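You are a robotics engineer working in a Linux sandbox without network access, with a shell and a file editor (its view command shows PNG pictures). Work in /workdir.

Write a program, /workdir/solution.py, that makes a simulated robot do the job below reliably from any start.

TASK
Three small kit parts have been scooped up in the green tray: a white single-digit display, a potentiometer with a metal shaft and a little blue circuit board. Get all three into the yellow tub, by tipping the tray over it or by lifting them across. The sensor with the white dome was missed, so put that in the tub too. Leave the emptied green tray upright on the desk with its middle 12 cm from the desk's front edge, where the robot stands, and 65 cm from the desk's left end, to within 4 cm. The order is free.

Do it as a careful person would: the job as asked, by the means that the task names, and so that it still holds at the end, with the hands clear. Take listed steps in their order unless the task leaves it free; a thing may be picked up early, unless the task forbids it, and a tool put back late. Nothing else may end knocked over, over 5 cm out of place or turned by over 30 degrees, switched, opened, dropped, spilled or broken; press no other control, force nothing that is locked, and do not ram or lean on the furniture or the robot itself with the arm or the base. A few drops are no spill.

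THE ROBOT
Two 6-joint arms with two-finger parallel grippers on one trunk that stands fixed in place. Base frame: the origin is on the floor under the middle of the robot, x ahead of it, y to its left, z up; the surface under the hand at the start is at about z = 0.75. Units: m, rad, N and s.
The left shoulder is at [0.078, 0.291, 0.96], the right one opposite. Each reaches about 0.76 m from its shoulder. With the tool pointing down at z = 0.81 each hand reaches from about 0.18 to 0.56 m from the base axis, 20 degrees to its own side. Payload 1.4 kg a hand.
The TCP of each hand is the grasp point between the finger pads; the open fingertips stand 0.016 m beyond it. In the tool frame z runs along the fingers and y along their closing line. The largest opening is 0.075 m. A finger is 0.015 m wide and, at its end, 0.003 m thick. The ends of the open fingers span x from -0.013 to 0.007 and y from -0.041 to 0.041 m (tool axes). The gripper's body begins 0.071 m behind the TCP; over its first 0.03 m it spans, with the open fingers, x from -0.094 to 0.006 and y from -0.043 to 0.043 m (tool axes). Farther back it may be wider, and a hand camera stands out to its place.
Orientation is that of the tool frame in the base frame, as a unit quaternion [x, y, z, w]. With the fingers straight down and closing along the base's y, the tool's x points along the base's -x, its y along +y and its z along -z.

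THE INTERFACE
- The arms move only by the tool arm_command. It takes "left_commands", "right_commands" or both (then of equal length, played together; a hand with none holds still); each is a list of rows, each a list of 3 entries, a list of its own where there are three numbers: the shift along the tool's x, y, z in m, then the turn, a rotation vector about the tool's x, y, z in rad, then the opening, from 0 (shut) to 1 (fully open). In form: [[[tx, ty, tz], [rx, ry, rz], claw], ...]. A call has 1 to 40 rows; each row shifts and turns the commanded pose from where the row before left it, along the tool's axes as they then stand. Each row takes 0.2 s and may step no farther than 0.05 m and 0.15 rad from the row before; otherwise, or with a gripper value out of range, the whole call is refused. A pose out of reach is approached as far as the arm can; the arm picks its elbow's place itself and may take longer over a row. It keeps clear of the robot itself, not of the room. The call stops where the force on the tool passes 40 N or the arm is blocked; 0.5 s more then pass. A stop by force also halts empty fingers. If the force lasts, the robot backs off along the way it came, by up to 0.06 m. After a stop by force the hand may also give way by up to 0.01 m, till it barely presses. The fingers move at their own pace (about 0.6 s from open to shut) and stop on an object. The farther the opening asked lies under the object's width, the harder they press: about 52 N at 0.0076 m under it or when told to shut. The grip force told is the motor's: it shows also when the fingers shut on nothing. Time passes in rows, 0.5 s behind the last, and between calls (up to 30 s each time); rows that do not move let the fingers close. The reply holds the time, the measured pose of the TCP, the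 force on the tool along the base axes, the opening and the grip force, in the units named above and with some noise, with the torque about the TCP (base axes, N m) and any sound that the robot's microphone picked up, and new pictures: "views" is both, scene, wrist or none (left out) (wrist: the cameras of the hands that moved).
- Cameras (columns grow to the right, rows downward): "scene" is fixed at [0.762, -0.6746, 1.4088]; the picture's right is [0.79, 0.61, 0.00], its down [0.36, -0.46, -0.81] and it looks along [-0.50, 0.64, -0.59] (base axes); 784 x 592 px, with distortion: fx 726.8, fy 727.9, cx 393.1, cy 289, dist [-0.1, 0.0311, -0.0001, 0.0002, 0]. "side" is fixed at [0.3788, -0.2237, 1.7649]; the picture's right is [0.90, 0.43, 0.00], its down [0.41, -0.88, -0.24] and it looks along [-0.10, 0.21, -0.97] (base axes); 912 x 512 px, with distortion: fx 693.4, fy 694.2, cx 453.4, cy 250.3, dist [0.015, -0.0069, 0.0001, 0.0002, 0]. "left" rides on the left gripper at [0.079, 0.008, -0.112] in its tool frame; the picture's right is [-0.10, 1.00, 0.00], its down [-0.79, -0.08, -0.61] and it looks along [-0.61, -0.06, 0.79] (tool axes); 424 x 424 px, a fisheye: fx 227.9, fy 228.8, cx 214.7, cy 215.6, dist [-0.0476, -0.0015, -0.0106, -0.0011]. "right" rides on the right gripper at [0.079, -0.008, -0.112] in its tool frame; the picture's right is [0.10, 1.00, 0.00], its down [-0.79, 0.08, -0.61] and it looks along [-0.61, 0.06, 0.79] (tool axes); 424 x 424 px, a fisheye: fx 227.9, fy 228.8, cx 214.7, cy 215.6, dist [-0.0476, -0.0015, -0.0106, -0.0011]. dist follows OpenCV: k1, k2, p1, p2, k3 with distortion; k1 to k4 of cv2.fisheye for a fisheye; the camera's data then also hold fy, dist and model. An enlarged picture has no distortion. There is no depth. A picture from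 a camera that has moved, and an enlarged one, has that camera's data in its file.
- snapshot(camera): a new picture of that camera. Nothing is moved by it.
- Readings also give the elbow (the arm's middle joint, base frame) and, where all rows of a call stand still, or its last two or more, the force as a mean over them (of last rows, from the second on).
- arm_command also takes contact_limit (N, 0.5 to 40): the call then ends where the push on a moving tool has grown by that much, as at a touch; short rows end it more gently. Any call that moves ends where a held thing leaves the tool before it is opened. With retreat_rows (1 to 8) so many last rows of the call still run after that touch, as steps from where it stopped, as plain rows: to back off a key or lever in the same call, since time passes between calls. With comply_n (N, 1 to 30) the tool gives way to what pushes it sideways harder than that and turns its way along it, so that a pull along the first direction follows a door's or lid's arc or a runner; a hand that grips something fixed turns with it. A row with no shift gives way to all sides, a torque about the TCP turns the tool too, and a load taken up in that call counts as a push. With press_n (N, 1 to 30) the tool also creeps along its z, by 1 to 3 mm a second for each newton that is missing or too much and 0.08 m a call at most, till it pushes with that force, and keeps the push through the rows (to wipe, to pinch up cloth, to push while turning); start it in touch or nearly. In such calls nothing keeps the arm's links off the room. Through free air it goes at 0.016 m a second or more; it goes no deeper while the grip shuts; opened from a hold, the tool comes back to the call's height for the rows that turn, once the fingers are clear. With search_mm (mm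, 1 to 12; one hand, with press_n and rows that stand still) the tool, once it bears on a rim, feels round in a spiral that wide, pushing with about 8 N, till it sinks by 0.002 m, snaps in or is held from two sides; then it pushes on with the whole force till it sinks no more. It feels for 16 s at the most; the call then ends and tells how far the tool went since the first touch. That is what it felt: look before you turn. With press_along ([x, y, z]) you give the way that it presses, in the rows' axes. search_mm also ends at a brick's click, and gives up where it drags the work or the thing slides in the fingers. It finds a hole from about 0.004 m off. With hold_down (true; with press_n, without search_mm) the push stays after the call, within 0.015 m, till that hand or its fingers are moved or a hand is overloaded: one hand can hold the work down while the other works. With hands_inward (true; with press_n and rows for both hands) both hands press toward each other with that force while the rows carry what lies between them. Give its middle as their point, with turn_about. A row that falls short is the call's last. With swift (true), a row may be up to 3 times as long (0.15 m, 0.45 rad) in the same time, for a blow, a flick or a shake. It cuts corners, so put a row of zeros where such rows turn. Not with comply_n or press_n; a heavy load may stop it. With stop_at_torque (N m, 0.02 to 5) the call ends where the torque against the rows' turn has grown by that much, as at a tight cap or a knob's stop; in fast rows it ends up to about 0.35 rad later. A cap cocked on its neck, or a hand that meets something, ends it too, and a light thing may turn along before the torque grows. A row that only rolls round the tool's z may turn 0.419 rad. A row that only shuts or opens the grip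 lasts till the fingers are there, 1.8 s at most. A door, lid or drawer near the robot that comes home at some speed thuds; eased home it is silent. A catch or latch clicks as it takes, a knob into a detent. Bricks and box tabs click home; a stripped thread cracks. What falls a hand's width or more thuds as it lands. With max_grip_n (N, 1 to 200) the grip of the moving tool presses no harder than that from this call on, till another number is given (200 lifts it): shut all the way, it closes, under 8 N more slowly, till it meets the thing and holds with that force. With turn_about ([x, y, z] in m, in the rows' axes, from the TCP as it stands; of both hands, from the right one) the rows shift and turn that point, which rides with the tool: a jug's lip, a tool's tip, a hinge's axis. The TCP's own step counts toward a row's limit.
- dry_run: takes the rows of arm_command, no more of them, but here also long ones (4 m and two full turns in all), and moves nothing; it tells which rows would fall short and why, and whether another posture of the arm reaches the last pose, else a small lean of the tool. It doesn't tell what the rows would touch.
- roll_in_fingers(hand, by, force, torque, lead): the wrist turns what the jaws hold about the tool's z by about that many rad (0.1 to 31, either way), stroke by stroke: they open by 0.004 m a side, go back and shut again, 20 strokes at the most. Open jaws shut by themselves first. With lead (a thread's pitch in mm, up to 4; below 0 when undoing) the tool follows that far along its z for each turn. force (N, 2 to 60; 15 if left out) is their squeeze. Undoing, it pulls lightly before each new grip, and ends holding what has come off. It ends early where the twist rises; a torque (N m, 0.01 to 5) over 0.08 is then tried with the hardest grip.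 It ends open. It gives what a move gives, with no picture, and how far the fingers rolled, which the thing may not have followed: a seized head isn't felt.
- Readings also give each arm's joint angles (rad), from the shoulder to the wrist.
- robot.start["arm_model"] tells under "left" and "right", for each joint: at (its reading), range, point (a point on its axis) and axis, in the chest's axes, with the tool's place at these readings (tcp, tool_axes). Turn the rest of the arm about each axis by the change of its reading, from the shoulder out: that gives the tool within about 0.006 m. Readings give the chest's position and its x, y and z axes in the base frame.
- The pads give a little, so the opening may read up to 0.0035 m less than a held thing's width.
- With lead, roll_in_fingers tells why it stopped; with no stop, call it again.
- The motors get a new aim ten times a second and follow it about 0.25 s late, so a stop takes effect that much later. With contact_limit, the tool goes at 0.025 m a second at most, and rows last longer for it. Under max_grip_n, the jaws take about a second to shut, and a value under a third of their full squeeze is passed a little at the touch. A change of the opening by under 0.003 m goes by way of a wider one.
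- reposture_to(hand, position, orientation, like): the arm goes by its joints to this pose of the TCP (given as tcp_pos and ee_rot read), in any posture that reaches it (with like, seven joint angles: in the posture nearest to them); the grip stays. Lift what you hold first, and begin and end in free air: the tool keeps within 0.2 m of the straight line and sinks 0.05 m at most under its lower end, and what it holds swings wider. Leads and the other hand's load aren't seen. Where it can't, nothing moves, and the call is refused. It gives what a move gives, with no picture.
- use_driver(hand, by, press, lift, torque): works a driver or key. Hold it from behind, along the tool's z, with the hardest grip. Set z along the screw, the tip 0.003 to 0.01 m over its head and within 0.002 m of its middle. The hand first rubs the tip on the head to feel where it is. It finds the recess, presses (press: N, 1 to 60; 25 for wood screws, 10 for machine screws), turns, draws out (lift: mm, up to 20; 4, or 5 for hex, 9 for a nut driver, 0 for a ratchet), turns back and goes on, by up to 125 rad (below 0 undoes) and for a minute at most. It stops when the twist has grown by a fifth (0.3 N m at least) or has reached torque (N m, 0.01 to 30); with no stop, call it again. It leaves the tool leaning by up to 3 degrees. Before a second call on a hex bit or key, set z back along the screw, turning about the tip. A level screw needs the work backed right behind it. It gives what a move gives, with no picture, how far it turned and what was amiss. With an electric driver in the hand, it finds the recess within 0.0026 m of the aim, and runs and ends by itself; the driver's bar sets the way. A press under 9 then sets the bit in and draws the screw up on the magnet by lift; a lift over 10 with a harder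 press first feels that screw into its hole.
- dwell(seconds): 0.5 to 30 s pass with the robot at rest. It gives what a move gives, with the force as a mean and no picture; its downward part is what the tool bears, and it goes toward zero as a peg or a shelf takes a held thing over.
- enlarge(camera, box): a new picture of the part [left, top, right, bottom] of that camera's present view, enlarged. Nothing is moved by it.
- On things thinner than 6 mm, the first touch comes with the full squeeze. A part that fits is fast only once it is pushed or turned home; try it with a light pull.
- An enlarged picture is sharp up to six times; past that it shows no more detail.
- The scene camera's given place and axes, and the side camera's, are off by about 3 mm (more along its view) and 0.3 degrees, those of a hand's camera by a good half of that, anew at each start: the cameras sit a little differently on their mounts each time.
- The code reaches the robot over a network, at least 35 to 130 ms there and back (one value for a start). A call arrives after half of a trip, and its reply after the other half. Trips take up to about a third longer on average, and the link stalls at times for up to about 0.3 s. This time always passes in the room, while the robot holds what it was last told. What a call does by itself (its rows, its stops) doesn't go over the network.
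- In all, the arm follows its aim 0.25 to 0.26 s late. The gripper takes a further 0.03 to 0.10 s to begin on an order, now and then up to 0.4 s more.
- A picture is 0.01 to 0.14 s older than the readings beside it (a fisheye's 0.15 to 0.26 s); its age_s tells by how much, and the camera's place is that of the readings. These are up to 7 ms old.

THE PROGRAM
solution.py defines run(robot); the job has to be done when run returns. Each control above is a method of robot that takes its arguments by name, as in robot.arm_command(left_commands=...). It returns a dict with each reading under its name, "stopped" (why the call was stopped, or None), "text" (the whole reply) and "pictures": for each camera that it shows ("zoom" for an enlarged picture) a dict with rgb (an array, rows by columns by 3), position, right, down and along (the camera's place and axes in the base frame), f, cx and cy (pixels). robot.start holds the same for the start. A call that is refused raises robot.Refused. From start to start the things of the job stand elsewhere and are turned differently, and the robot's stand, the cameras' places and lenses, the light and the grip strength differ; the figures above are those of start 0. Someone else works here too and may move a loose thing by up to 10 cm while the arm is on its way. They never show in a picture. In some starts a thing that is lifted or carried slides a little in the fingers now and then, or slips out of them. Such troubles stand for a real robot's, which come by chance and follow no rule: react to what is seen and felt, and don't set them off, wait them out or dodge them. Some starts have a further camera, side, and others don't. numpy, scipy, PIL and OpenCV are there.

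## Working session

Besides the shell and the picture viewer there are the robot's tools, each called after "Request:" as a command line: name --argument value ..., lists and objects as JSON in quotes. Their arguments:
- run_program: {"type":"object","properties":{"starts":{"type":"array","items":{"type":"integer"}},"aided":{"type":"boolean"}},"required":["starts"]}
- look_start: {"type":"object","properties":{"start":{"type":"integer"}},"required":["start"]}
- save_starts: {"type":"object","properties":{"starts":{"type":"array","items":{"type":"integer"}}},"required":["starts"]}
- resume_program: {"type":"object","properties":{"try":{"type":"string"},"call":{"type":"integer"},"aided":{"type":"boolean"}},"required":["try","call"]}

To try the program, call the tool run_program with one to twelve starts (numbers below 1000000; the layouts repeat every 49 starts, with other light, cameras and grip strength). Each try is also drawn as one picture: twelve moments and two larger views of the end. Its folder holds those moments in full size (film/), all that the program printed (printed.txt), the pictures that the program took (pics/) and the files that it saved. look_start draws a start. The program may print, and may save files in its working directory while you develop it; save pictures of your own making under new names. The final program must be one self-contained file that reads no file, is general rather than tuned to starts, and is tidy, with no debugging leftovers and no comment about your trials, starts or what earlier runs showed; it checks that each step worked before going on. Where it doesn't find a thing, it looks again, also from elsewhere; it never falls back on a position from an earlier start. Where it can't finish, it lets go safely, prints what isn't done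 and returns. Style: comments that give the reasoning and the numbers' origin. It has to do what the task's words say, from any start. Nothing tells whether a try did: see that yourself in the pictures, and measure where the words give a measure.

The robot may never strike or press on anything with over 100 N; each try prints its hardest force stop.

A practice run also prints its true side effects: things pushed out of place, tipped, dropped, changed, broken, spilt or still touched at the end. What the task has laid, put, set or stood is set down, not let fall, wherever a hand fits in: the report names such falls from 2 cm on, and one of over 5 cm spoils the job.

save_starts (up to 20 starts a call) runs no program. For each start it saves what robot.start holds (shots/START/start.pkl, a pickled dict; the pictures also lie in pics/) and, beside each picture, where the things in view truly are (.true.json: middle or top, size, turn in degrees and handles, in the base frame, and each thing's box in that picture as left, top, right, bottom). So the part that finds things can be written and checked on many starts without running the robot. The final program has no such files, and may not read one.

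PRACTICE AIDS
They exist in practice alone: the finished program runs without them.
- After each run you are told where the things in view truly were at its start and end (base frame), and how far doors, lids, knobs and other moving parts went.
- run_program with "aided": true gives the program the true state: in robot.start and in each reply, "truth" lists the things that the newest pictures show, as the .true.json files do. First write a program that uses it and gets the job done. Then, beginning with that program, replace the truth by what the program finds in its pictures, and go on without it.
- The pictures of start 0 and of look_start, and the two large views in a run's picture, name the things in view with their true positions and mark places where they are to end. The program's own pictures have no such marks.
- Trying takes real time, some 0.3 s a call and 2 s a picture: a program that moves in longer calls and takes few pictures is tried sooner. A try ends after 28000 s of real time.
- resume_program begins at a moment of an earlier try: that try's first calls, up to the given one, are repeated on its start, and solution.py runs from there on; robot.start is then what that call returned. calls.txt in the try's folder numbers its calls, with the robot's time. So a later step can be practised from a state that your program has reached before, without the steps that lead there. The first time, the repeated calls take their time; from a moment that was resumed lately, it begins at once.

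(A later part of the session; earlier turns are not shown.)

```bash
cd /workdir; cat src/d_plan.py src/c_sensor.py
```

```text
from b_arm import *
from c_desk import *
from c_sensor import *


# ---------------------------------------------------------------- keeping clear

PAD = np.array([-0.002, 0.0, 0.009])


def hand_shape(side):
    """Points on a shut hand in tool axes, each with the share of the half opening by which
    it moves along y and the room that it should have."""
    points = []
    for z in np.r_[0.0145:-0.026:-0.004, -0.030:-0.061:-0.0075]:
        edge, thickness = np.interp(z, STATIONS, SLANTED_EDGE), np.interp(z, STATIONS, THICKNESS)
        for x in np.linspace(edge, 0.006, int((0.006 - edge) / 0.009) + 2):
            points += [(x, finger * y, z, finger) for finger in (1, -1) for y in (0, thickness)]
    # Nothing else may stand between the fingers either.
    points += [(x, 0, 0.0145, share) for x in (-0.005, 0.005) for share in np.linspace(-0.75, 0.75, 7)]
    x, y, z = grid(np.linspace(-0.094, 0.006, 8), np.linspace(-0.043, 0.043, 6), [-0.065, -0.1])
    points += list(zip(x, y, z, 0 * x))
    # The camera is a cube of 20 mm on a rod, 8 mm to the hand's own side.
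    points += [(x, 0, -0.117, 0) for x in np.arange(0.02, 0.08, 0.01)]
    cube = np.stack(grid(*[[-0.01, 0.0, 0.01]] * 3), -1) @ rot([0, np.radians(37.6), 0])
    points += [(*point, 0) for point in cube + [0.085, 0.008 * side, -0.121]]
    points = np.array(points)
    # A wrong angle counts for more the farther a point is from the fingertips.
    room = np.interp(np.linalg.norm(points[:, :3] - PAD, axis=1), [0.0, 0.06], [0.004, 0.007])
    return points[:, :3], points[:, 3], room


HANDS = {'left': hand_shape(1), 'right': hand_shape(-1)}


def tips_below(axes, opening):
    """How far the lowest corner of the fingertips lies under the TCP."""
    up = axes[..., 2, :]
    return (0.006 * abs(up[..., 0]) + (opening / 2 + 0.003) * abs(up[..., 1])
            - 0.0145 * up[..., 2])


def crowding(arm, obstacles, places, axes, openings, load=None):
    """For each pose, how much room (m) the hand and its load lack."""
    shape, shares, room = HANDS[arm.side]
    shape = np.tile(shape, (len(places), 1, 1))
    shape[..., 1] += np.multiply.outer(np.broadcast_to(openings, len(places)) / 2, shares)
    if load is not None:
        shape = np.concatenate([shape, np.tile(load, (len(places), 1, 1))], 1)
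        room = np.r_[room, np.full(len(load), 0.006)]
    points, as_read = (at[:, None] + shape @ np.swapaxes(turned, 1, 2) for at, turned in (
        (places, axes), arm.chain.forward(arm.solve(places, axes))))
    # Going by its own readings, the robot will not bring a hand within 10 to 14 mm of itself.
    gap = np.minimum(robot_distance(as_read) - 0.008, points[..., 2] - DESK + 0.002)
    low = points[..., 2] < DESK + TUB.height + 0.015
    for obstacle in obstacles:
        gap[low] = np.minimum(gap[low], obstacle.distance(points[low]))
    lack = np.maximum(room - gap, 0)
    # The sum tells a wall that cuts through the hand from one that only grazes it.
    return lack.max(1) + 0.03 * lack.sum(1)


def cheapest(costs, usable, extra):
    """The usable candidate with the least sum of its cost and a dearer `extra` cost,
    as (index, sum). Candidates that cannot win any more are not worked out."""
    order = np.flatnonzero(usable)[np.argsort(costs[usable])]
    best, least = None, np.inf
    for first in range(0, min(len(order), 6000), 150):
        batch = order[first:first + 150]
        if costs[batch[0]] >= least:
            break
        totals = costs[batch] + extra(batch)
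        if totals.min() < least:
            best, least = batch[totals.argmin()], totals.min()
    return best, least


def travel(arm, obstacles, place, axes, load=None, speed=0.18, lifts=(0, 0.03, 0.06, 0.1, 0.16)):
    """Go to a pose by the lowest way that has room."""
    start = arm.poses(arm.joints)
    best, least = None, np.inf
    for lift in lifts:
        height = min(start[0][2], place[2]) + lift
        stops = [arm.joints]
        stops += [arm.solve(np.r_[at[:2], height], turned)
                  for at, turned in (start, (place, axes)) if at[2] < height]
        stops.append(arm.solve(place, axes))
        path = np.vstack([arm.way(first, last) for first, last in zip(stops, stops[1:])])
        lack = crowding(arm, obstacles, *arm.poses(path), max(arm.width, arm.opening), load)
        excess = lack.max() - max(lack[0], lack[-1])
        if excess < least:
            best, least = path, excess
        if excess < 0.0005:
            break
    if least > 0.012:
        raise Trouble(f'the {arm.side} hand has no clear way')
    arm.follow(best, speed)
    if np.linalg.norm(arm.pose[0] - arm.poses(best[-1])[0]) > 0.03:
        raise Trouble(f'the {arm.side} hand did not get where it was sent')
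    arm.anchor()


# ---------------------------------------------------------------- choosing poses

# Costs have no unit: 1 is a slight drawback, such as a millimetre of missing room.
Plan = namedtuple('Plan', 'cost place axes opening')
NO_PLAN = Plan(np.inf, None, None, None)
HOVER = 0.04
# A load is lifted this far: 2 cm clear of the tub, the highest thing near.
CARRY = TUB.height + 0.02


def shunned(axes, shun):
    """The cost of trying again along closing lines that have failed."""
    return sum(3 * (abs(axes[..., 1] @ failed) > np.cos(np.radians(12))) for failed in shun)


def plan_look(arm, obstacles, point, distance):
    """A pose from which the camera looks steeply down on a point, past the fingers."""
    yaw, tilt, aside, ahead = grid(degrees(-90, 90, 10), degrees(-21, 72, 3),
                                   [0.04, 0.02, 0.0, -0.02], distance + np.array([0, 0.03, 0.07]))
    axes = tool_axes(arm.bearing(point) + yaw, tilt)
    target = np.stack([aside, 0 * aside, ahead], -1)
    places = point - dot(axes, target[:, None])
    sight = dot(axes, (target - arm.eye.position)[:, None])
    slant = np.arccos(-sight[:, 2] / np.linalg.norm(sight, axis=1))
    around = point + 0.04 * heading(degrees(0, 345, 15))
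    hidden = 1 - past_beam((point - sight)[:, None], around).mean(1)
    costs = (10 * abs(slant - 0.2) + 8 * abs(yaw) + abs(tilt) + 50 * (0.04 - aside)
             + 20 * (ahead - distance) + 50 * hidden)
    usable = arm.reaches(places, axes) & (places[:, 2] > DESK + 0.075)
    best, cost = cheapest(costs, usable, lambda k: 1000 * crowding(
        arm, obstacles, places[k] - 0.015 * UP, axes[k], arm.FULL_OPENING))
    return NO_PLAN if best is None else Plan(cost, places[best], axes[best], arm.FULL_OPENING)


def plan_lookout(arm, front, points):
    """A high pose over the desk's front edge from which the camera sees two points."""
    bearing, span, height, turn, tilt = grid(degrees(-30, 80, 10), np.linspace(0.2, 0.55, 8),
                                             np.linspace(1.05, 1.2, 4), degrees(-45, 45, 15),
                                             degrees(-20, 20, 10))
    axes = tool_axes(front.inward + turn, tilt)
    places = arm.chain.base * [1, 1, 0] + span[:, None] * heading(bearing) + height[:, None] * UP
    sights = (points - places[:, None]) @ axes - arm.eye.position
    ahead, aside, down = np.moveaxis(sights * [-1, 1, 1], -1, 0)
    behind_fingers = (ahead > 0.45 * down) & (abs(aside) < 0.4 * down)
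    near_border = np.maximum(np.arccos(unit(sights) @ arm.eye.axes[2]) - 0.8, 0)
    # High up and as far from one point as from the other, a wrong place matters least.
    costs = (10 * abs(np.diff(np.log(dot(sights, sights)))[:, 0]) - 10 * height + abs(tilt) + abs(turn)
             + 10 * abs((places - front.point) @ heading(front.inward) - 0.15)
             + (5 * behind_fingers + 30 * near_border).sum(1))
    best = np.where(arm.spare(places, axes) > 0.2, costs, np.inf).argmin()
    # Shut, the fingers hide the least.
    return Plan(costs[best], places[best], axes[best], 0.004)


def best_plan(arm, obstacles, propose, axes, steps, load=None):
    """The cheapest plan that `propose` makes of a row of numbers. Each third of the grid
    with these `axes` gives its best row, which is then improved by about the given steps."""
    def lack(plans, k=slice(None)):
        return 1000 * crowding(arm, obstacles, plans.place[k], plans.axes[k], plans.opening[k], load)

    def score(rows):
        plans = propose(*rows.T)
        return -plans.cost - lack(plans)

    starts = []
    for rows in np.array_split(np.stack(grid(*axes), -1), 3):
        plans = propose(*rows.T)
        index, cost = cheapest(plans.cost, np.isfinite(plans.cost), partial(lack, plans))
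        if index is not None:
            starts.append((cost, rows[index]))
    best = NO_PLAN
    for cost, row in sorted(starts, key=lambda start: start[0]):
        # Climbing seldom takes more than two thirds off a cost.
        if cost < 3 * best.cost - 3:
            row, value = climb(score, row, np.diag(steps), rounds=8, count=200)
            if -value < best.cost:
                best = Plan(-value, *(field[0] for field in propose(*row[:, None])[1:]))
    return best


def plan_grasp(arm, obstacles, thing, shun=(), like=None):
    """A pinch across a small thing: if possible not along a closing line in `shun`, and
    with the tool's axes much `like` the given ones."""
    middle = thing.core
    narrowest = np.ptp(thing.cloud @ heading(degrees(0, 178, 2)).T, axis=0).min()

    def propose(yaw, tilt, roll, ahead, play, clear):
        # The play on either side and the tips' height cover the errors of sight and of aim.
        play, clear = np.clip(play, 0.004, 0.007), np.clip(clear, 0.0, 0.002)
        axes = tool_axes(arm.bearing(middle) + yaw, tilt, roll)
        closing = axes[..., 1]
        low, high = (edge((thing.cloud - middle) @ closing.T, 0) for edge in (np.min, np.max))
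        openings = np.minimum(high - low + 2 * play, arm.FULL_OPENING)
        forward = unit(np.cross(closing, UP))
        upward = np.cross(forward, closing)
        places = middle + closing * (low + high)[:, None] / 2 + forward * ahead[:, None] - axes @ PAD
        sunk = thing.floor + clear + tips_below(axes, openings) - places[:, 2]
        places += upward * (sunk / upward[:, 2])[:, None]
        slope = np.degrees(abs(np.arcsin(closing[:, 2])))
        askew = np.degrees(abs(wrap(np.arctan2(closing[:, 1], closing[:, 0]) - thing.yaw, np.pi / 2)))
        # Pads that do not reach some way past the thing's middle squeeze it away; under their
        # straight edge it is drawn nearer instead, so that edge needs 3 mm less.
        x, _, z = np.einsum('ni,nij->jn', middle - places, axes)
        cover = np.min([STATIONS[-1] - z, 0.009 - x, 0.75 * (x - np.interp(z, STATIONS, SLANTED_EDGE))], 0)
        # Pads hold best on flat sides and with a level closing line; the less they reach past
        # a thing, the less they can meet; at 15 degrees of lean their wedge stands upright.
        costs = (250 * (high - low - narrowest) + 0.12 * askew + 0.2 * slope
                 + 1e6 * np.maximum(0.0055 - cover, 0) ** 2 + 1000 * (0.009 - play - clear)
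                 + 150 * abs(ahead + 0.008) + 3 * abs(tilt - np.radians(15)) + 0.7 * abs(yaw)
                 + shunned(axes, shun))
        if like is not None:
            costs += 15 * np.linalg.norm(axes - like, axis=(1, 2))
        # The farthest things can only be had with the elbow at its limit.
        spare = arm.spare(places, axes)
        costs += np.where(spare > 0.025, 8 * np.maximum(0.25 - spare, 0), np.inf)
        return Plan(costs, places, axes, openings)

    return best_plan(arm, obstacles, propose,
                     (degrees(-105, 105, 7.5), degrees(0, 63, 3), degrees(-40, 40, 10),
                      [-0.007, -0.002, 0.003], [0.006], [0.002]), [0.06, 0.04, 0.06, 0.002, 0.001, 0.001])


def plan_release(arm, obstacles, tub, load, opening, taken=(), shun=()):
    """A pose that holds the load (points in tool axes) just over the tub's floor, away
    from the spots that are `taken` and, if possible, from the closing lines in `shun`."""
    # Where things lie already, the load stays a little higher, so as not to press on them.
    least_gap = 0.012 if taken else 0.007

    def propose(yaw, tilt, lean, along, across, gap):
        gap, facing = np.clip(gap, least_gap, 0.03), arm.bearing(tub.middle) + yaw
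        axes = rot(lean[:, None] * heading(facing)) @ tool_axes(facing, tilt)
        spots = tub.middle + heading(facing) * along[:, None] + heading(facing + np.pi / 2) * across[:, None]
        places = spots - axes @ load.mean(0)
        below = np.maximum(-(axes[:, 2] @ load.T).min(1), tips_below(axes, opening))
        places[:, 2] = DESK + WALL + gap + below
        # From 2 cm on, a thing is dropped rather than set down.
        costs = (3 * abs(tilt - np.radians(15)) + 0.7 * abs(yaw) + 5 * abs(lean) + 200 * (gap - least_gap)
                 + 800 * np.maximum(gap - 0.016, 0) + shunned(axes, shun))
        for spot in taken or [tub.middle]:
            costs += 100 * np.maximum(0.025 - np.linalg.norm(spots - spot, axis=1), 0)
        usable = arm.reaches(places, axes) & arm.reaches(places + CARRY * UP, axes)
        # The fingers are made wider than they are, to keep them well off the walls.
        return Plan(np.where(usable, costs, np.inf), places, axes, np.full(len(yaw), opening + 0.004))

    plan = best_plan(arm, [*obstacles, Hollow(tub)], propose,
                     (degrees(-105, 105, 10), degrees(-10, 50, 10), degrees(-15, 15, 15),
                      [-0.016, -0.008, 0.0, 0.01], [-0.008, 0.0, 0.008], [0.014]),
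                     [0.1, 0.08, 0.08, 0.004, 0.004, 0.003], load)
    return plan._replace(opening=opening)


def plan_shift(arm, obstacles, contents, tray, goal):
    """Where to pinch a wall of the tray and where to set it down, as two plans."""
    opening = 0.020
    wall, slide, flip, tilt, turn, goal_x, goal_y = grid(
        np.arange(4), [-0.025, 0.0, 0.025], [0, np.pi], degrees(0, 54, 3), degrees(-30, 30, 15),
        [-0.012, 0.0, 0.012], [-0.012, 0.0, 0.012])
    normal = tray.yaw + wall * np.pi / 2
    yaw = normal + np.pi / 2 + flip
    grips = (heading(normal) * (tray.half[wall % 2] - WALL / 2)[:, None]
             + heading(normal + np.pi / 2) * slide[:, None])
    axes, end_axes = tool_axes(yaw, tilt), tool_axes(yaw + turn, tilt)
    places = tray.middle + grips - axes @ PAD
    # The tips go 15 mm down the 22 mm of the wall's inside.
    places[:, 2] = tray.middle[2] - 0.015 + tips_below(axes, opening)
    goals = np.stack([goal[0] + goal_x, goal[1] + goal_y, 0 * turn + tray.middle[2]], -1)
    ends = goals + dot(rot(turn[:, None] * UP), (places - tray.middle)[:, None])
    costs = (3 * abs(tilt - np.radians(15)) + 4 * abs(turn) + 60 * abs(slide) + (wall % 2 == 0)
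             + 300 * np.hypot(goal_x, goal_y) + 0.7 * abs(wrap(yaw - arm.bearing(tray.middle))))
    usable = np.all([arm.reaches(at + lift * UP, turned) for lift in (0, HOVER)
                     for at, turned in ((places, axes), (ends, end_axes))], 0)
    rim = tray.rim()[0] - tray.middle

    def lack(k):
        outline = goals[k, None] + rim @ np.swapaxes(rot(turn[k, None] * UP), 1, 2) - 0.015 * UP
        gap = np.min([obstacle.distance(outline).min(1) for obstacle in obstacles], 0)
        return (1000 * crowding(arm, obstacles + contents, places[k], axes[k], opening)
                + 1000 * crowding(arm, obstacles, ends[k], end_axes[k], opening)
                + 300 * np.maximum(0.02 - gap, 0))

    best, cost = cheapest(costs, usable, lack)
    if best is None:
        return NO_PLAN, NO_PLAN
    return (Plan(cost, places[best], axes[best], opening),
            Plan(cost, ends[best], end_axes[best], opening))
from a_geom import *


# ---------------------------------------------------------------- the sensor

def rectangle(half_x, half_y, z, step=0.003):
    """Points round a level rectangle, and their outward normals."""
    points, normals = [], []
    for sign in (1, -1):
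        for x in np.arange(step / 2, half_x, step):
            points += [(x, sign * half_y, z), (-x, sign * half_y, z)]
            normals += [(0, sign, 0)] * 2
        for y in np.arange(step / 2, half_y, step):
            points += [(sign * half_x, y, z), (sign * half_x, -y, z)]
            normals += [(sign, 0, 0)] * 2
    return np.array(points), np.array(normals, float)


class Sensor:
    """The sensor on its feet: a green board that carries a white plinth and the dome.
    Its pose is the middle of the board's top, then its yaw. Sizes are from pictures."""

    BOARD = (0.012, 0.016)
    PLINTH, PLINTH_TOP = 0.0115, 0.0031
    DOME, DOME_MIDDLE = 0.0107, 0.003
    FEET = 0.0103
    STANDING = DESK + 0.002 + FEET
    TURNS = degrees(0, 165, 15)

    def __init__(self, pose, likeness):
        self.middle, self.yaw, self.likeness = pose[:3], pose[3], likeness

    @property
    def core(self):
        return self.middle + self.DOME_MIDDLE * UP

    @property
    def floor(self):
        return self.middle[2] - self.FEET

    @staticmethod
    def whiteness(view):
        return view.colours.grey * np.clip((view.colours.light - 40) / 30, 0, 1)

    @classmethod
    def score_turns(cls, view, places, reach, yaws):
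        """For each place the best score, and the yaw that gives it."""
        scores = np.array([np.concatenate([
            cls.score(view, np.c_[some, np.full(len(some), yaw)], reach)
            for some in np.array_split(places, len(places) // 1000 + 1)]) for yaw in yaws])
        return scores.max(0), yaws[scores.argmax(0)]

    @classmethod
    def score(cls, view, poses, reach):
        """How well the picture fits each pose, from 0 to 1: outlines that differ from what
        lies `reach` beside them, green at the board's ends, and a white dome."""
        middles, axes = poses[:, None, :3], rot(poses[:, 3:] * UP)
        # All is worked out in the sensor's own axes.
        eye = (view.position - middles) @ axes
        dome = cls.DOME_MIDDLE * UP
        sight = unit(dome - eye)
        level = unit(np.cross(sight, UP))

        def seen(image, points):
            return view.sample(image, middles + points @ np.swapaxes(axes, 1, 2))

        def past_dome(points):
            return np.linalg.norm(np.cross(dome - eye, unit(points - eye)), axis=-1) > cls.DOME + 3e-4

        def past(points, half, z):
            rays = points - eye
            crossing = points + rays * (z - points[..., 2:]) / rays[..., 2:]
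            return (abs(crossing[..., :2]) > half).any(-1)

        def past_top(points):
            return past_dome(points) & past(points, cls.PLINTH, cls.PLINTH_TOP)

        def edge(points, normals, visible):
            """How much brighter the inside is, and how long each piece of edge looks."""
            rays = unit(points - eye)
            along = np.cross(np.cross(normals, UP), rays)
            across = unit(along * np.sign(dot(along, normals))[..., None])
            return step(points, across), visible * np.linalg.norm(along, axis=-1)

        def step(points, across):
            return np.tanh(2.5 * (seen(view.colours.shade, points - reach * across)
                                  - seen(view.colours.shade, points + reach * across)))

        def mean(values, weights):
            return (values * weights).sum(1) / (weights.sum(1) + 1)

        board, board_normals = rectangle(*cls.BOARD, 0.0)
        plinth, plinth_normals = rectangle(cls.PLINTH, cls.PLINTH, cls.PLINTH_TOP)
        angles = degrees(-10, 190, 12.5)[:, None]
        radial = np.cos(angles) * level + np.sin(angles) * np.cross(level, sight)
        skyline = dome + cls.DOME * radial
        x, y, z, side = grid([-0.009, 0.009], [-0.013, 0.013], [-0.004, -0.0065, -0.009], [-1, 1])
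        feet = np.stack([x, y, z], -1) + 0.002 * side[:, None] * level
        board_edge = edge(board, board_normals, past_top(board))
        plinth_edge = edge(plinth, plinth_normals, past_dome(plinth))
        # The plinth's sides and what lies behind the dome may be brighter or darker.
        edges = mean(np.hstack([board_edge[0], abs(plinth_edge[0]), abs(step(skyline, radial)),
                                -step(feet, side[:, None] * level)]),
                     np.hstack([board_edge[1], plinth_edge[1],
                                past(skyline, cls.PLINTH, cls.PLINTH_TOP) & (skyline[..., 2] > cls.PLINTH_TOP),
                                past(feet, cls.BOARD, 0.0) & past(feet, cls.BOARD, -0.0016)]))
        ends = np.stack(grid([-0.009, -0.006, -0.003, 0.003, 0.006, 0.009], [-0.0137, 0.0137], [0]), -1)
        green = mean(seen(np.clip(-view.colours.red / 0.3, 0, 1), ends), past_top(ends))
        face = dome + np.hstack([0.004 * radial[:, ::4], 0.008 * radial[:, 2:-2:2]])
        white = seen(cls.whiteness(view), face).mean(1)
        return white * (0.6 * edges + 0.4 * green)

    @property
    def cloud(self):
        """Points on the board, the feet, the plinth and the dome."""
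        turn, rise = grid(degrees(0, 337.5, 22.5), np.radians([10, 25, 45, 70]))
        dome = self.DOME * (heading(turn) * np.cos(rise)[:, None] + UP * np.sin(rise)[:, None])
        points = np.vstack([rectangle(*self.BOARD, 0.0)[0],
                            rectangle(0.010, 0.013, -0.006, 0.006)[0],
                            rectangle(0.010, 0.013, -self.FEET, 0.012)[0],
                            rectangle(self.PLINTH, self.PLINTH, self.PLINTH_TOP)[0],
                            dome + self.DOME_MIDDLE * UP])
        return self.middle + points @ rot(self.yaw * UP).T


def fit_sensor(view, near, radius, yaw=None):
    """The sensor's best pose within `radius` of a place, from an enlarged picture. If its
    yaw is given, that and its distance are kept, and only its direction is measured."""
    sight = unit(near - view.position)
    level = unit(np.cross(sight, UP))
    directions = np.array([level, np.cross(level, sight), sight])
    steps = np.arange(-radius, radius + 1e-6, 0.002)
    places = near + np.stack(grid(steps, steps, [0.0]), -1) @ directions
    places = places[view.sample(Sensor.whiteness(view), places + 0.008 * UP) > 0.3]
    if not len(places):
        return Sensor(np.r_[near, 0], 0.0)
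    free = yaw is None
    scores, yaws = Sensor.score_turns(view, places, 0.0015, Sensor.TURNS if free else np.array([yaw]))
    spread = np.diag([0.0, 0.0, 0.0, 0.1 * free])
    spread[:3, :3] = [[0.001], [0.001], [0.006 * free]] * directions
    fits = []
    for start in np.argsort(-scores)[:3]:
        pose = np.r_[places[start], yaws[start]]
        for reach, scale in ((0.0007, 1.0), (0.00035, 0.4)):
            pose, likeness = climb(lambda poses: Sensor.score(view, poses, reach), pose, scale * spread, 4)
        fits.append(Sensor(pose, likeness))
    return max(fits, key=lambda fit: fit.likeness)


def sensor_candidates(view, count):
    """Places in a whole picture that may hold the sensor, the likeliest first."""
    points = WORKSPACE.at(Sensor.STANDING)
    white = view.sample(Sensor.whiteness(view), points + 0.008 * UP)
    # The dome is white all over, and what lies round it is not.
    spots = (cv2.blur(white, (3, 3)) > 0.6) & (cv2.blur(white, (15, 15)) < 0.8)
    scores = np.zeros_like(white)
    if spots.any():
        scores[spots] = Sensor.score_turns(view, points[spots], 0.002, Sensor.TURNS)[0]
    return [np.r_[place, Sensor.STANDING] for _, place in WORKSPACE.peaks(scores, 0.025, count)]
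```

```bash
cd /workdir; cat src/a_geom.py; cat dev/watch.py dev/spy.py
```

```text
from collections import Counter, namedtuple
from contextlib import suppress
from copy import copy
from functools import cached_property, partial

import cv2
import numpy as np
from scipy import ndimage
from scipy.optimize import least_squares
from scipy.spatial import cKDTree
from scipy.spatial.transform import Rotation

DESK = 0.75
UP = np.array([0.0, 0.0, 1.0])


# ---------------------------------------------------------------- geometry

def rot(vector):
    """Rotation matrix (or a stack of them) from a rotation vector."""
    return Rotation.from_rotvec(vector).as_matrix()


def rotvec(matrix):
    return Rotation.from_matrix(matrix).as_rotvec()


def heading(angle):
    """Level unit vector (or a stack of them) at this angle from the base's x."""
    return np.stack([np.cos(angle), np.sin(angle), np.zeros_like(angle)], -1)


def wrap(angle, period=2 * np.pi):
    return (angle + period / 2) % period - period / 2


def dot(a, b):
    return np.sum(a * b, -1)


def unit(vectors):
    return vectors / (np.linalg.norm(vectors, axis=-1, keepdims=True) + 1e-12)


def degrees(first, last, step):
    return np.radians(np.arange(first, last + 0.01, step))


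def climb(score, start, spread, rounds=5, count=300):
    """The best place for a score that has no usable slope: sample round the start, then
    ever more closely round the best tenth. `spread` has one direction in each row."""
    random = np.random.default_rng(0)
    middle, scatter, best = start, spread.T @ spread, [start]
    for _ in range(rounds):
        trials = np.vstack([best[0], middle, random.multivariate_normal(middle, scatter, count)])
        values = score(trials)
        best = trials[np.argsort(-values)[:count // 10]]
        middle, scatter = best[:count // 30].mean(0), np.cov(best.T) + 0.05 * scatter
    return best[0], values.max()


def grid(*axes):
    """All combinations of the given values, one flat array for each axis."""
    return [values.ravel() for values in np.meshgrid(*axes, indexing='ij')]


def tool_axes(yaw, tilt=0.0, roll=0.0):
    """The tool pointing down, leant by `tilt` so that its tips point toward the
    heading `yaw`, then rolled about its fingers. With no roll the closing line is
    level and the camera trails behind the heading."""
    angles = np.stack(np.broadcast_arrays(yaw, np.pi - np.asarray(tilt), roll), -1)
    return Rotation.from_euler('ZYZ', angles).as_matrix()


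def box_distance(offsets, half):
    """Distance from a rectangle or a box round the origin, negative within it."""
    beyond = abs(offsets) - half
    return np.linalg.norm(np.maximum(beyond, 0), axis=-1) + np.minimum(beyond.max(-1), 0)


def extruded(level, above):
    """Distance from an upright solid, given that from its outline and that over its top."""
    return (np.hypot(np.maximum(level, 0), np.maximum(above, 0))
            + np.minimum(np.maximum(level, above), 0))


def robot_distance(points):
    """Distance from the beam across the robot's front and from the shoulders on it, as
    pictures of the robot show them."""
    beam = box_distance(points - [0.05, 0.0, 0.83], [0.12, 0.425, 0.03])
    level = np.hypot(points[..., 0] - 0.06, abs(points[..., 1]) - 0.3) - 0.052
    return np.minimum(beam, extruded(level, points[..., 2] - 1.12))


def past_beam(eye, points):
    """Whether the lines of sight to points on the desk pass the beam by 1 cm."""
    rays = (eye - points) / (eye - points)[..., 2:]
    return np.all([robot_distance(points + rays * (z - points[..., 2:])) > 0.01
                   for z in (0.80, 0.83, 0.86)], 0)


class View:
    """A picture together with the model of the camera that took it."""

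    def __init__(self, picture):
        self.rgb = picture['rgb']
        self.position = np.array(picture['position'], float)
        u, _, vt = np.linalg.svd([picture['right'], picture['down'], picture['along']])
        self.axes = u @ vt
        self.focal = np.array([picture['f'], picture.get('fy', picture['f'])])
        self.centre = np.array([picture['cx'], picture['cy']])
        self.fisheye = picture.get('model') == 'fisheye'
        k = list(picture.get('dist', np.zeros(5)))
        # The tangential terms (0.0002 at most) move no pixel by more than 0.2.
        radial = k[:4] if self.fisheye else [k[0], k[1], k[4]]
        self.lens = np.poly1d(radial[::-1] + [1.0])
        self.size = np.array(self.rgb.shape[1::-1])
        self.hand = np.zeros(self.rgb.shape[:2], np.float32)

    def project(self, points):
        """Pixels of base-frame points; far outside the picture for unseen ones."""
        local = (np.asarray(points) - self.position) @ self.axes.T
        sideways = np.hypot(local[..., 0], local[..., 1]) + 1e-12
        angle = np.arctan2(sideways, local[..., 2])
        radius = angle if self.fisheye else np.tan(np.minimum(angle, 1.4))
        scale = radius * self.lens(radius ** 2) / sideways
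        pixels = self.centre + self.focal * local[..., :2] * scale[..., None]
        # The fisheye's image circle ends near 1.03 rad from its axis.
        return np.where((angle < (1.03 if self.fisheye else 1.4))[..., None], pixels, -1e4)

    def rays(self, pixels):
        flat = (np.asarray(pixels, float) - self.centre) / self.focal
        bent = np.linalg.norm(flat, axis=-1, keepdims=True) + 1e-12
        radius = bent
        for _ in range(8):
            radius = bent / self.lens(radius ** 2)
        angle = radius if self.fisheye else np.arctan(radius)
        return np.concatenate([flat / bent * np.sin(angle), np.cos(angle)], -1) @ self.axes

    def on_plane(self, pixels, z):
        """Where the pixels' rays meet the level plane at height z."""
        rays = self.rays(pixels)
        return self.position + rays * (z - self.position[2]) / np.minimum(rays[..., 2:], -0.02)

    def shows(self, points):
        """Whether points are in the picture, behind neither the hand nor the beam."""
        return (self.sample(self.hand, points, outside=1.0) < 0.1) & past_beam(self.position, points)

    def sample(self, image, points, outside=0.0):
        """Values of an image of this view's size where the points appear in it."""
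        pixels = self.project(points)
        return ndimage.map_coordinates(image, [pixels[..., 1], pixels[..., 0]], np.float32,
                                       order=1, cval=outside)

    def box_around(self, point, radius):
        """The part of the picture that holds a ball of this radius."""
        ball = point + radius * np.vstack([self.axes, -self.axes])
        pixels = self.project(ball[self.project(ball)[:, 0] > -1e3])
        if len(pixels) < 3:
            return None
        low = np.clip(pixels.min(0), 0, self.size).astype(int)
        high = np.clip(pixels.max(0), 0, self.size).astype(int)
        return [*low.tolist(), *high.tolist()] if min(high - low) >= 12 else None

    def move(self, turn, shift, pivot):
        """Turn the camera about a pivot and shift it, to correct its given place."""
        self.position = pivot + turn @ (self.position - pivot) + shift
        self.axes = self.axes @ turn.T

    @cached_property
    def colours(self):
        return Colours(self.rgb)


def take_picture(robot, camera, box=None):
    if box:
        return View(robot.enlarge(camera=camera, box=box)['pictures']['zoom'])
    return View(robot.snapshot(camera=camera)['pictures'][camera])


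class Colours:
    """A picture's colours as logarithmic ratios, which shade leaves almost alone."""

    def __init__(self, rgb):
        # The small offset keeps the grain of black pixels from counting as colour.
        self.rgb = cv2.GaussianBlur(rgb, (0, 0), 0.8).astype(np.float32) + 2
        red, green, blue = np.moveaxis(self.rgb, -1, 0)
        self.light = self.rgb.max(-1)
        self.shade = np.log(self.rgb.mean(-1) + 6)
        self.red, self.blue = np.log(red / green), np.log(blue / green)
        # (red, blue) is near (-0.3, -0.4) on the tray, (0.4, -1 or less) on the tub,
        # (0.3, -0.4) on wood and (0.05, -0.1) on grey things, each give or take 0.1.
        # The limits lie between these.
        lit = self.light > 14
        self.green = lit & (self.red < -0.12) & (self.blue < -0.18)
        self.yellow = lit & (self.red > 0.15) & (self.blue < -0.72)
        self.wood = lit & (self.red > 0.17) & (self.blue < -0.2) & ~self.yellow
        self.grey = (abs(self.red - 0.04) < 0.12) & (abs(self.blue + 0.08) < 0.2)


class Chart:
    """A level grid of square cells on which pictures are laid out as a plan."""

    def __init__(self, middle, half, cell):
        self.cell = cell
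        self.corner = np.asarray(middle)[:2] - half
        counts = np.round(2 * np.broadcast_to(half, 2) / cell).astype(int) + 1
        self.xy = self.corner + cell * np.moveaxis(np.indices(counts), 0, -1)

    def at(self, z):
        return np.concatenate([self.xy, np.full_like(self.xy[..., :1], z)], -1)

    def index(self, points):
        return (np.asarray(points)[..., :2] - self.corner) / self.cell

    def read(self, plan, points, outside=0.0):
        return ndimage.map_coordinates(plan, np.moveaxis(self.index(points), -1, 0), np.float32,
                                       order=1, cval=outside)

    def disc(self, radius):
        size = 2 * int(round(radius / self.cell)) + 1
        return cv2.getStructuringElement(cv2.MORPH_ELLIPSE, (size, size))

    def grow(self, mask, radius):
        """A mask widened by `radius`, or narrowed if that is negative."""
        change = cv2.dilate if radius > 0 else cv2.erode
        return change(mask.astype(np.uint8), self.disc(abs(radius))) > 0

    def depth(self, mask):
        """How far each cell lies within the mask."""
        return self.cell * cv2.distanceTransform(mask.astype(np.uint8), cv2.DIST_L2, 5)

    def peaks(self, plan, apart, count):
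        """The highest local maxima, as (value, place)."""
        top = (plan == cv2.dilate(plan, self.disc(apart / 2))) & (plan > 0)
        found = []
        for value, place in sorted(zip(plan[top], self.xy[top]), key=lambda peak: -peak[0]):
            if all(np.linalg.norm(place - other) > apart for _, other in found):
                found.append((value, place))
            if len(found) == count:
                break
        return found


# All of the desk that either hand can reach, with a margin.
WORKSPACE = Chart((0.48, -0.05), np.array([0.40, 0.75]), 0.003)
from spy import *
import f_job,d_plan,functools
from f_job import *
from t13 import eul
from data import deskf
mm=lambda x:(np.asarray(x)*1000).round(1)
def trace(spy,obj,name,before=None,after=None):
    f=getattr(obj,name)
    @functools.wraps(f)
    def g(*a,**k):
        if before: before(*a,**k)
        try: r=f(*a,**k)
        except Trouble as e:
            if not hasattr(e,'seen'): e.seen=1; spy.note('TROUBLE',name,e)
            raise
        if after: after(r,*a,**k)
        return r
    setattr(obj,name,g)
def instrument(S,J):
    T=S.T
    def err(k):
        t=T.get(KEY[0] if k is TRAY else KEY[1]); b=J.bins.get(k)
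        if not b: return ['none']
        if not t: return [b.middle[:2].round(3),np.degrees(b.yaw).round(1)]
        return mm((b.middle-t['c'])[:2]),np.degrees(wrap(b.yaw-np.radians(t['yaw']),k.period)).round(1)
    def insp(r,arm,k,*a): S.note('inspect',arm.side,k.name,*err(k),np.degrees(arm.error[:6]).round(1),mm(arm.error[6:]).round()); keep(S,'inspect '+k.name,r,bin=(J.bins[k].middle,J.bins[k].yaw))
    trace(S,J,'inspect',after=insp)
    trace(S,J,'glance',after=lambda r,arm,k:S.note('glance',k.name,r and (mm((r.middle-J.bins[k].middle)[:2]),np.degrees(wrap(r.yaw-J.bins[k].yaw,k.period)).round(1)),*err(k)))
    def surv(r):
        S.note('survey',*err(TRAY),*err(TUB))
        for c,v in J.fixed.items(): keep(S,'parked '+c,v)
    trace(S,J,'survey',after=surv)
    trace(S,J,'search',before=lambda arm,k:S.note('SEARCH',k.name))
    trace(S,J,'approach',after=lambda r,arm,p,*a:S.note('approach',arm.side,mm(r),eul(p,arm),'o',mm(p.opening),'err',mm(arm.pose[0]-p.place),'bend %.2f'%(arm.joints[2]-.24)))
    trace(S,J,'sight_sensor',after=lambda r,arm:S.note('sight',round(r.likeness,2),r.middle,np.degrees(r.yaw).round()))
    trace(S,J,'sight_stray',after=lambda r,arm,p:S.note('stray',p,r.middle,int(r.area*1e6)))
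    trace(S,J,'count',after=lambda r:S.note('count',J.parts_done,J.sensor_done,int(J.filled*1e6)))
    def goal(r):
        S.note('goal',J.goal)
        if 'desk' in T: S.note('goal err',mm((J.goal-deskf(T)(.28,.1))@rot(UP*np.radians(T['desk']['yaw']+90))))
    trace(S,J,'find_goal',after=goal)
    for n in('shift_tray','take_from_tray','take_sensor','find_goal','recover','fetch_part','fetch_sensor','deliver','put_back'):
        trace(S,J,n,before=lambda *a,n=n:S.note('==',n))
    for a in J.arms:
        trace(S,a,'fingers',after=lambda r,o,**k:S.note('  fingers',round(o,4),r))
        trace(S,a,'check_eye',after=lambda r,a=a:S.note('  eye',a.side,r,mm(a.eye_error)))
        trace(S,a,'look',after=lambda r,*p,a=a:keep(S,('zoom ' if p else 'wide ')+a.side,r,pose=a.pose,at=p))
    def fs(r,v,near,rad,yaw=None): S.note('  fit_sensor',near,round(r.likeness,2)); keep(S,'sensor',v,near=near,r=rad)
    trace(S,f_job,'fit_sensor',after=fs)
    trace(S,f_job,'parts_in_tray',after=lambda r,*a:S.note('  parts',[int(p.area*1e6) for p in r]))
    trace(S,f_job,'find_front',after=lambda r,*a:S.note('  front',round(np.degrees(r.inward),1),r.point,round(r.length,2)))
    trace(S,f_job,'find_end',after=lambda r,v,f,a,b:(S.note('  end',r),keep(S,'lookout' if b==1.2 else 'endzoom',v)))
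    import c_bins
    trace(S,c_bins,'fit_rim',after=lambda r,*a,**k:r[2]<.7 and S.note('  level share',round(r[2],2)))
    trace(S,f_job,'fit_rim',after=lambda r,*a,**k:r[2]<.7 and S.note('  rim share',round(r[2],2)))
    trace(S,J.ground,'newcomers',after=lambda r,*a:S.note('  newcomers',[p[:2].round(3) for p in r]))
class Enough(Exception): pass
def run(robot,side=True,troubles=5):
    S=Spy(robot,side); J=Job(S); instrument(S,J)
    def stop():
        if J.tries[J.recover]>troubles or S.t>800: raise Enough
    trace(S,J,'next_step',before=stop)
    try: J.work(); print(J.undone() or 'Done')
    except Enough: print('ENOUGH')
    except Exception: S.note(traceback.format_exc()); print('CRASH',traceback.format_exc()[-200:])
    S.note('END',*[(k[:6],(S.T[k]['c']).round(3)) for k in KEY if k in S.T]); dump()
def sensor_only(robot,side=False,troubles=2):
    S=Spy(robot,side); J=Job(S); instrument(S,J)
    try:
        J.begin()
        for k in range(troubles+1):
            try: J.take_sensor(); break
            except Trouble as t: print('Trouble',t); J.recover()
        if J.load: S.dwell(seconds=1.0); print('held',J.load.arm.width)
    except Exception: S.note(traceback.format_exc()); print('CRASH',traceback.format_exc()[-200:])
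    S.note('END',*[(k[:6],(S.T[k]['c']).round(3)) for k in KEY if k in S.T]); dump()

def sensor_many(robot,side=False,times=3):
    S=Spy(robot,side); J=Job(S); instrument(S,J); T=S.T
    def pos(): t=T['motion sensor']; return '%s y%s t%s'%(mm(t['c']-c0).round(),t['yaw'],t.get('tilt',0))
    def app(r,arm,p,*a): print(eul(p,arm),'err',mm(arm.pose[0]-p.place),'T%.2f'%np.linalg.norm(arm.reading[arm.side+'_ft_torque']),end=' ')
    trace(S,J,'approach',after=app)
    try:
        J.begin(); arm=J.arms[1]; J.park(J.arms[0]); arm.fingers(.075); arm.check_eye(); J.inspect(arm,TUB); J.ground.add(arm.look())
        J.sensor=J.locate_sensor(); c0=T['motion sensor']['c']
        for k in range(times):
            try:
                J.look_from_above(arm,J.sensor.middle); J.take_in_sight(arm,partial(J.sight_sensor,arm),True)
                g=J.load.grasp; w=arm.width; arm.look(); print('w%.1f'%(w*1000),pos(),end=' ')
                J.look_from_above(arm,J.bins[TUB].middle); arm.look(); print('carried w%.1f'%(arm.width*1000),end=' '); J.hold_on()
                travel(arm,J.obstacles(),g.place+CARRY*UP,g.axes,speed=.12); away=g.place+.01*(UP-g.axes[:,2]); arm.glide(np.r_[away[:2],g.place[2]+CARRY],g.axes); arm.glide(away,g.axes); arm.glide(g.place,g.axes,speed=.03); arm.settle(g.place,g.axes)
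                arm.fingers(g.opening); J.load=None; arm.glide(away,g.axes); arm.glide(g.place+HOVER*UP,g.axes); arm.look(); print('back',pos())
            except Trouble as t: print('Trouble',t); J.recover(); J.let_go=None; J.shun.clear()
            if not J.sensor: break
    except Exception: S.note(traceback.format_exc()); print('CRASH',traceback.format_exc()[-200:])
    dump()

def settle_test(robot):
    import b_arm
    S=Spy(robot,False); J=Job(S); J.park(J.arms[0]); arm=J.arms[1]; rng=np.random.default_rng(1); D=np.radians
    def pose(bend):
        if bend is None: return np.array([.36,-.1,.87])+rng.normal(0,.02,3)*[1,1,.2],tool_axes(D(30+rng.normal(0,20)),D(15))
        ax=tool_axes(D(39),D(57),D(-25)); p=np.array([.66,-.035,.83])+rng.normal(0,.003,3); u=heading(arm.bearing(p))
        while arm.chain.bend(arm.solve(p,ax))>bend: p=p+.0002*u
        return p,ax
    for bend in(.23,.30,.40):
      for b_arm.LEVER in(.08,.2):
        R=[]
        for k in range(6):
            p,ax=pose(bend); row=[]
            try:
                arm.glide(p+[-.06,-.02,.1],ax,.18); arm.anchor(); arm.glide(p+HOVER*UP,ax,.18); arm.anchor()
                arm.glide(p+.018*UP,ax); row+=[arm.pose[0]-p-.018*UP]
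                arm.anchor(); arm.settle(p+.018*UP,ax,tries=2); arm.anchor(); row+=[arm.pose[0]-p-.018*UP]
                arm.glide(p,ax,.03); row+=[arm.pose[0]-p]
                for i in range(3): arm.settle(p,ax,tries=1); row+=[arm.pose[0]-p]
                R.append(row); S.note(bend,b_arm.LEVER,mm(row).ravel(),arm.chain.bend(arm.joints).round(2),np.degrees(rotvec(arm.pose[1]@ax.T)).round(1))
            except Trouble as t: print(t)
        R=np.array(R); print(bend,b_arm.LEVER,'rms',mm(np.sqrt((R**2).sum(2).mean(0))),'max',mm(np.linalg.norm(R,axis=2).max(0)),'z',mm(R[:,:,2].mean(0)))
    dump()
"""Development harness: records truth, pictures and moves; not part of the final program."""
import sys; sys.path.insert(0,'/workdir/src'); sys.path.insert(0,'/workdir/dev')
import pickle,time,traceback,warnings,numpy as np,cv2
warnings.simplefilter('ignore'); np.set_printoptions(suppress=True,linewidth=200,precision=4)
OUT=open('notes.txt','w'); LOG=[]; CALLS=[]
KEY=('parts tray','spent cell tub','motion sensor','single-digit display','potentiometer','motor driver board')
class Spy:
    def __init__(s,robot,side=True):
        s.robot=robot; s.start=dict(robot.start); s.T={}; s.t=0; s.n=0; s.Refused=robot.Refused; s.upd(robot.start)
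        if not side: s.start['pictures']={k:v for k,v in s.start['pictures'].items() if k!='side'}
    def upd(s,r):
        s.t=r.get('time',s.t)
        for t in r.get('truth',[]):
            n=t['name']; c=np.array(t.get('centre',t.get('top')))
            if n in KEY and n in s.T and np.linalg.norm((c-s.T[n]['c'])[:2])>.003: s.note('   MOVED',n,s.T[n]['c'],'->',c,t.get('yaw'),t.get('tilt'))
            s.T[n]=dict(t,c=c)
    def note(s,*a): print('%5.1f #%d'%(s.t,s.n),*a,file=OUT,flush=True)
    def __getattr__(s,name):
        f=getattr(s.robot,name)
        def call(**kw):
            r=f(**kw); s.n+=1; s.upd(r); CALLS.append((s.n,name,kw,{k:v for k,v in r.items() if k not in('pictures','truth')}))
            if name=='arm_command':
                ex=[l for l in r['text'].split('\n') if not l.startswith(('left_','right_','chest','time','left joints','right joints'))]
                ex+=[l for l in r['text'].split('\n') if 'out of reach' in l and l not in ex]
                ex=[l for l in ex if 'stops so far' not in l]
                if ex or r['stopped']: s.note('   TEXT',r['stopped'],ex)
                for side in('left','right'):
                    if side+'_commands' in kw and np.linalg.norm(r[side+'_contact_force'])>18: s.note('   FORCE',r[side+'_contact_force'],r[side+'_tcp_pos'])
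            return r
        return call
def keep(spy,tag,v,**kw):
    d={k:np.copy(x) if isinstance(x,np.ndarray) else x for k,x in v.__dict__.items() if k not in('rgb','colours','hand')}
    LOG.append(dict(tag=tag,n=spy.n,png=cv2.imencode('.png',v.rgb)[1],view=d,hand=cv2.imencode('.png',np.uint8(v.hand>.1))[1],T={k:spy.T[k] for k in KEY+('desk',) if k in spy.T},**kw))
def dump(): pickle.dump(LOG,open('log.pkl','wb')); pickle.dump(CALLS,open('calls.pkl','wb'))
def trace(spy,obj,name,before=None,after=None):
    f=getattr(obj,name)
    def g(*a,**k):
        if before: before(*a,**k)
        r=f(*a,**k)
        if after: after(r,*a,**k)
        return r
    setattr(obj,name,g)
```

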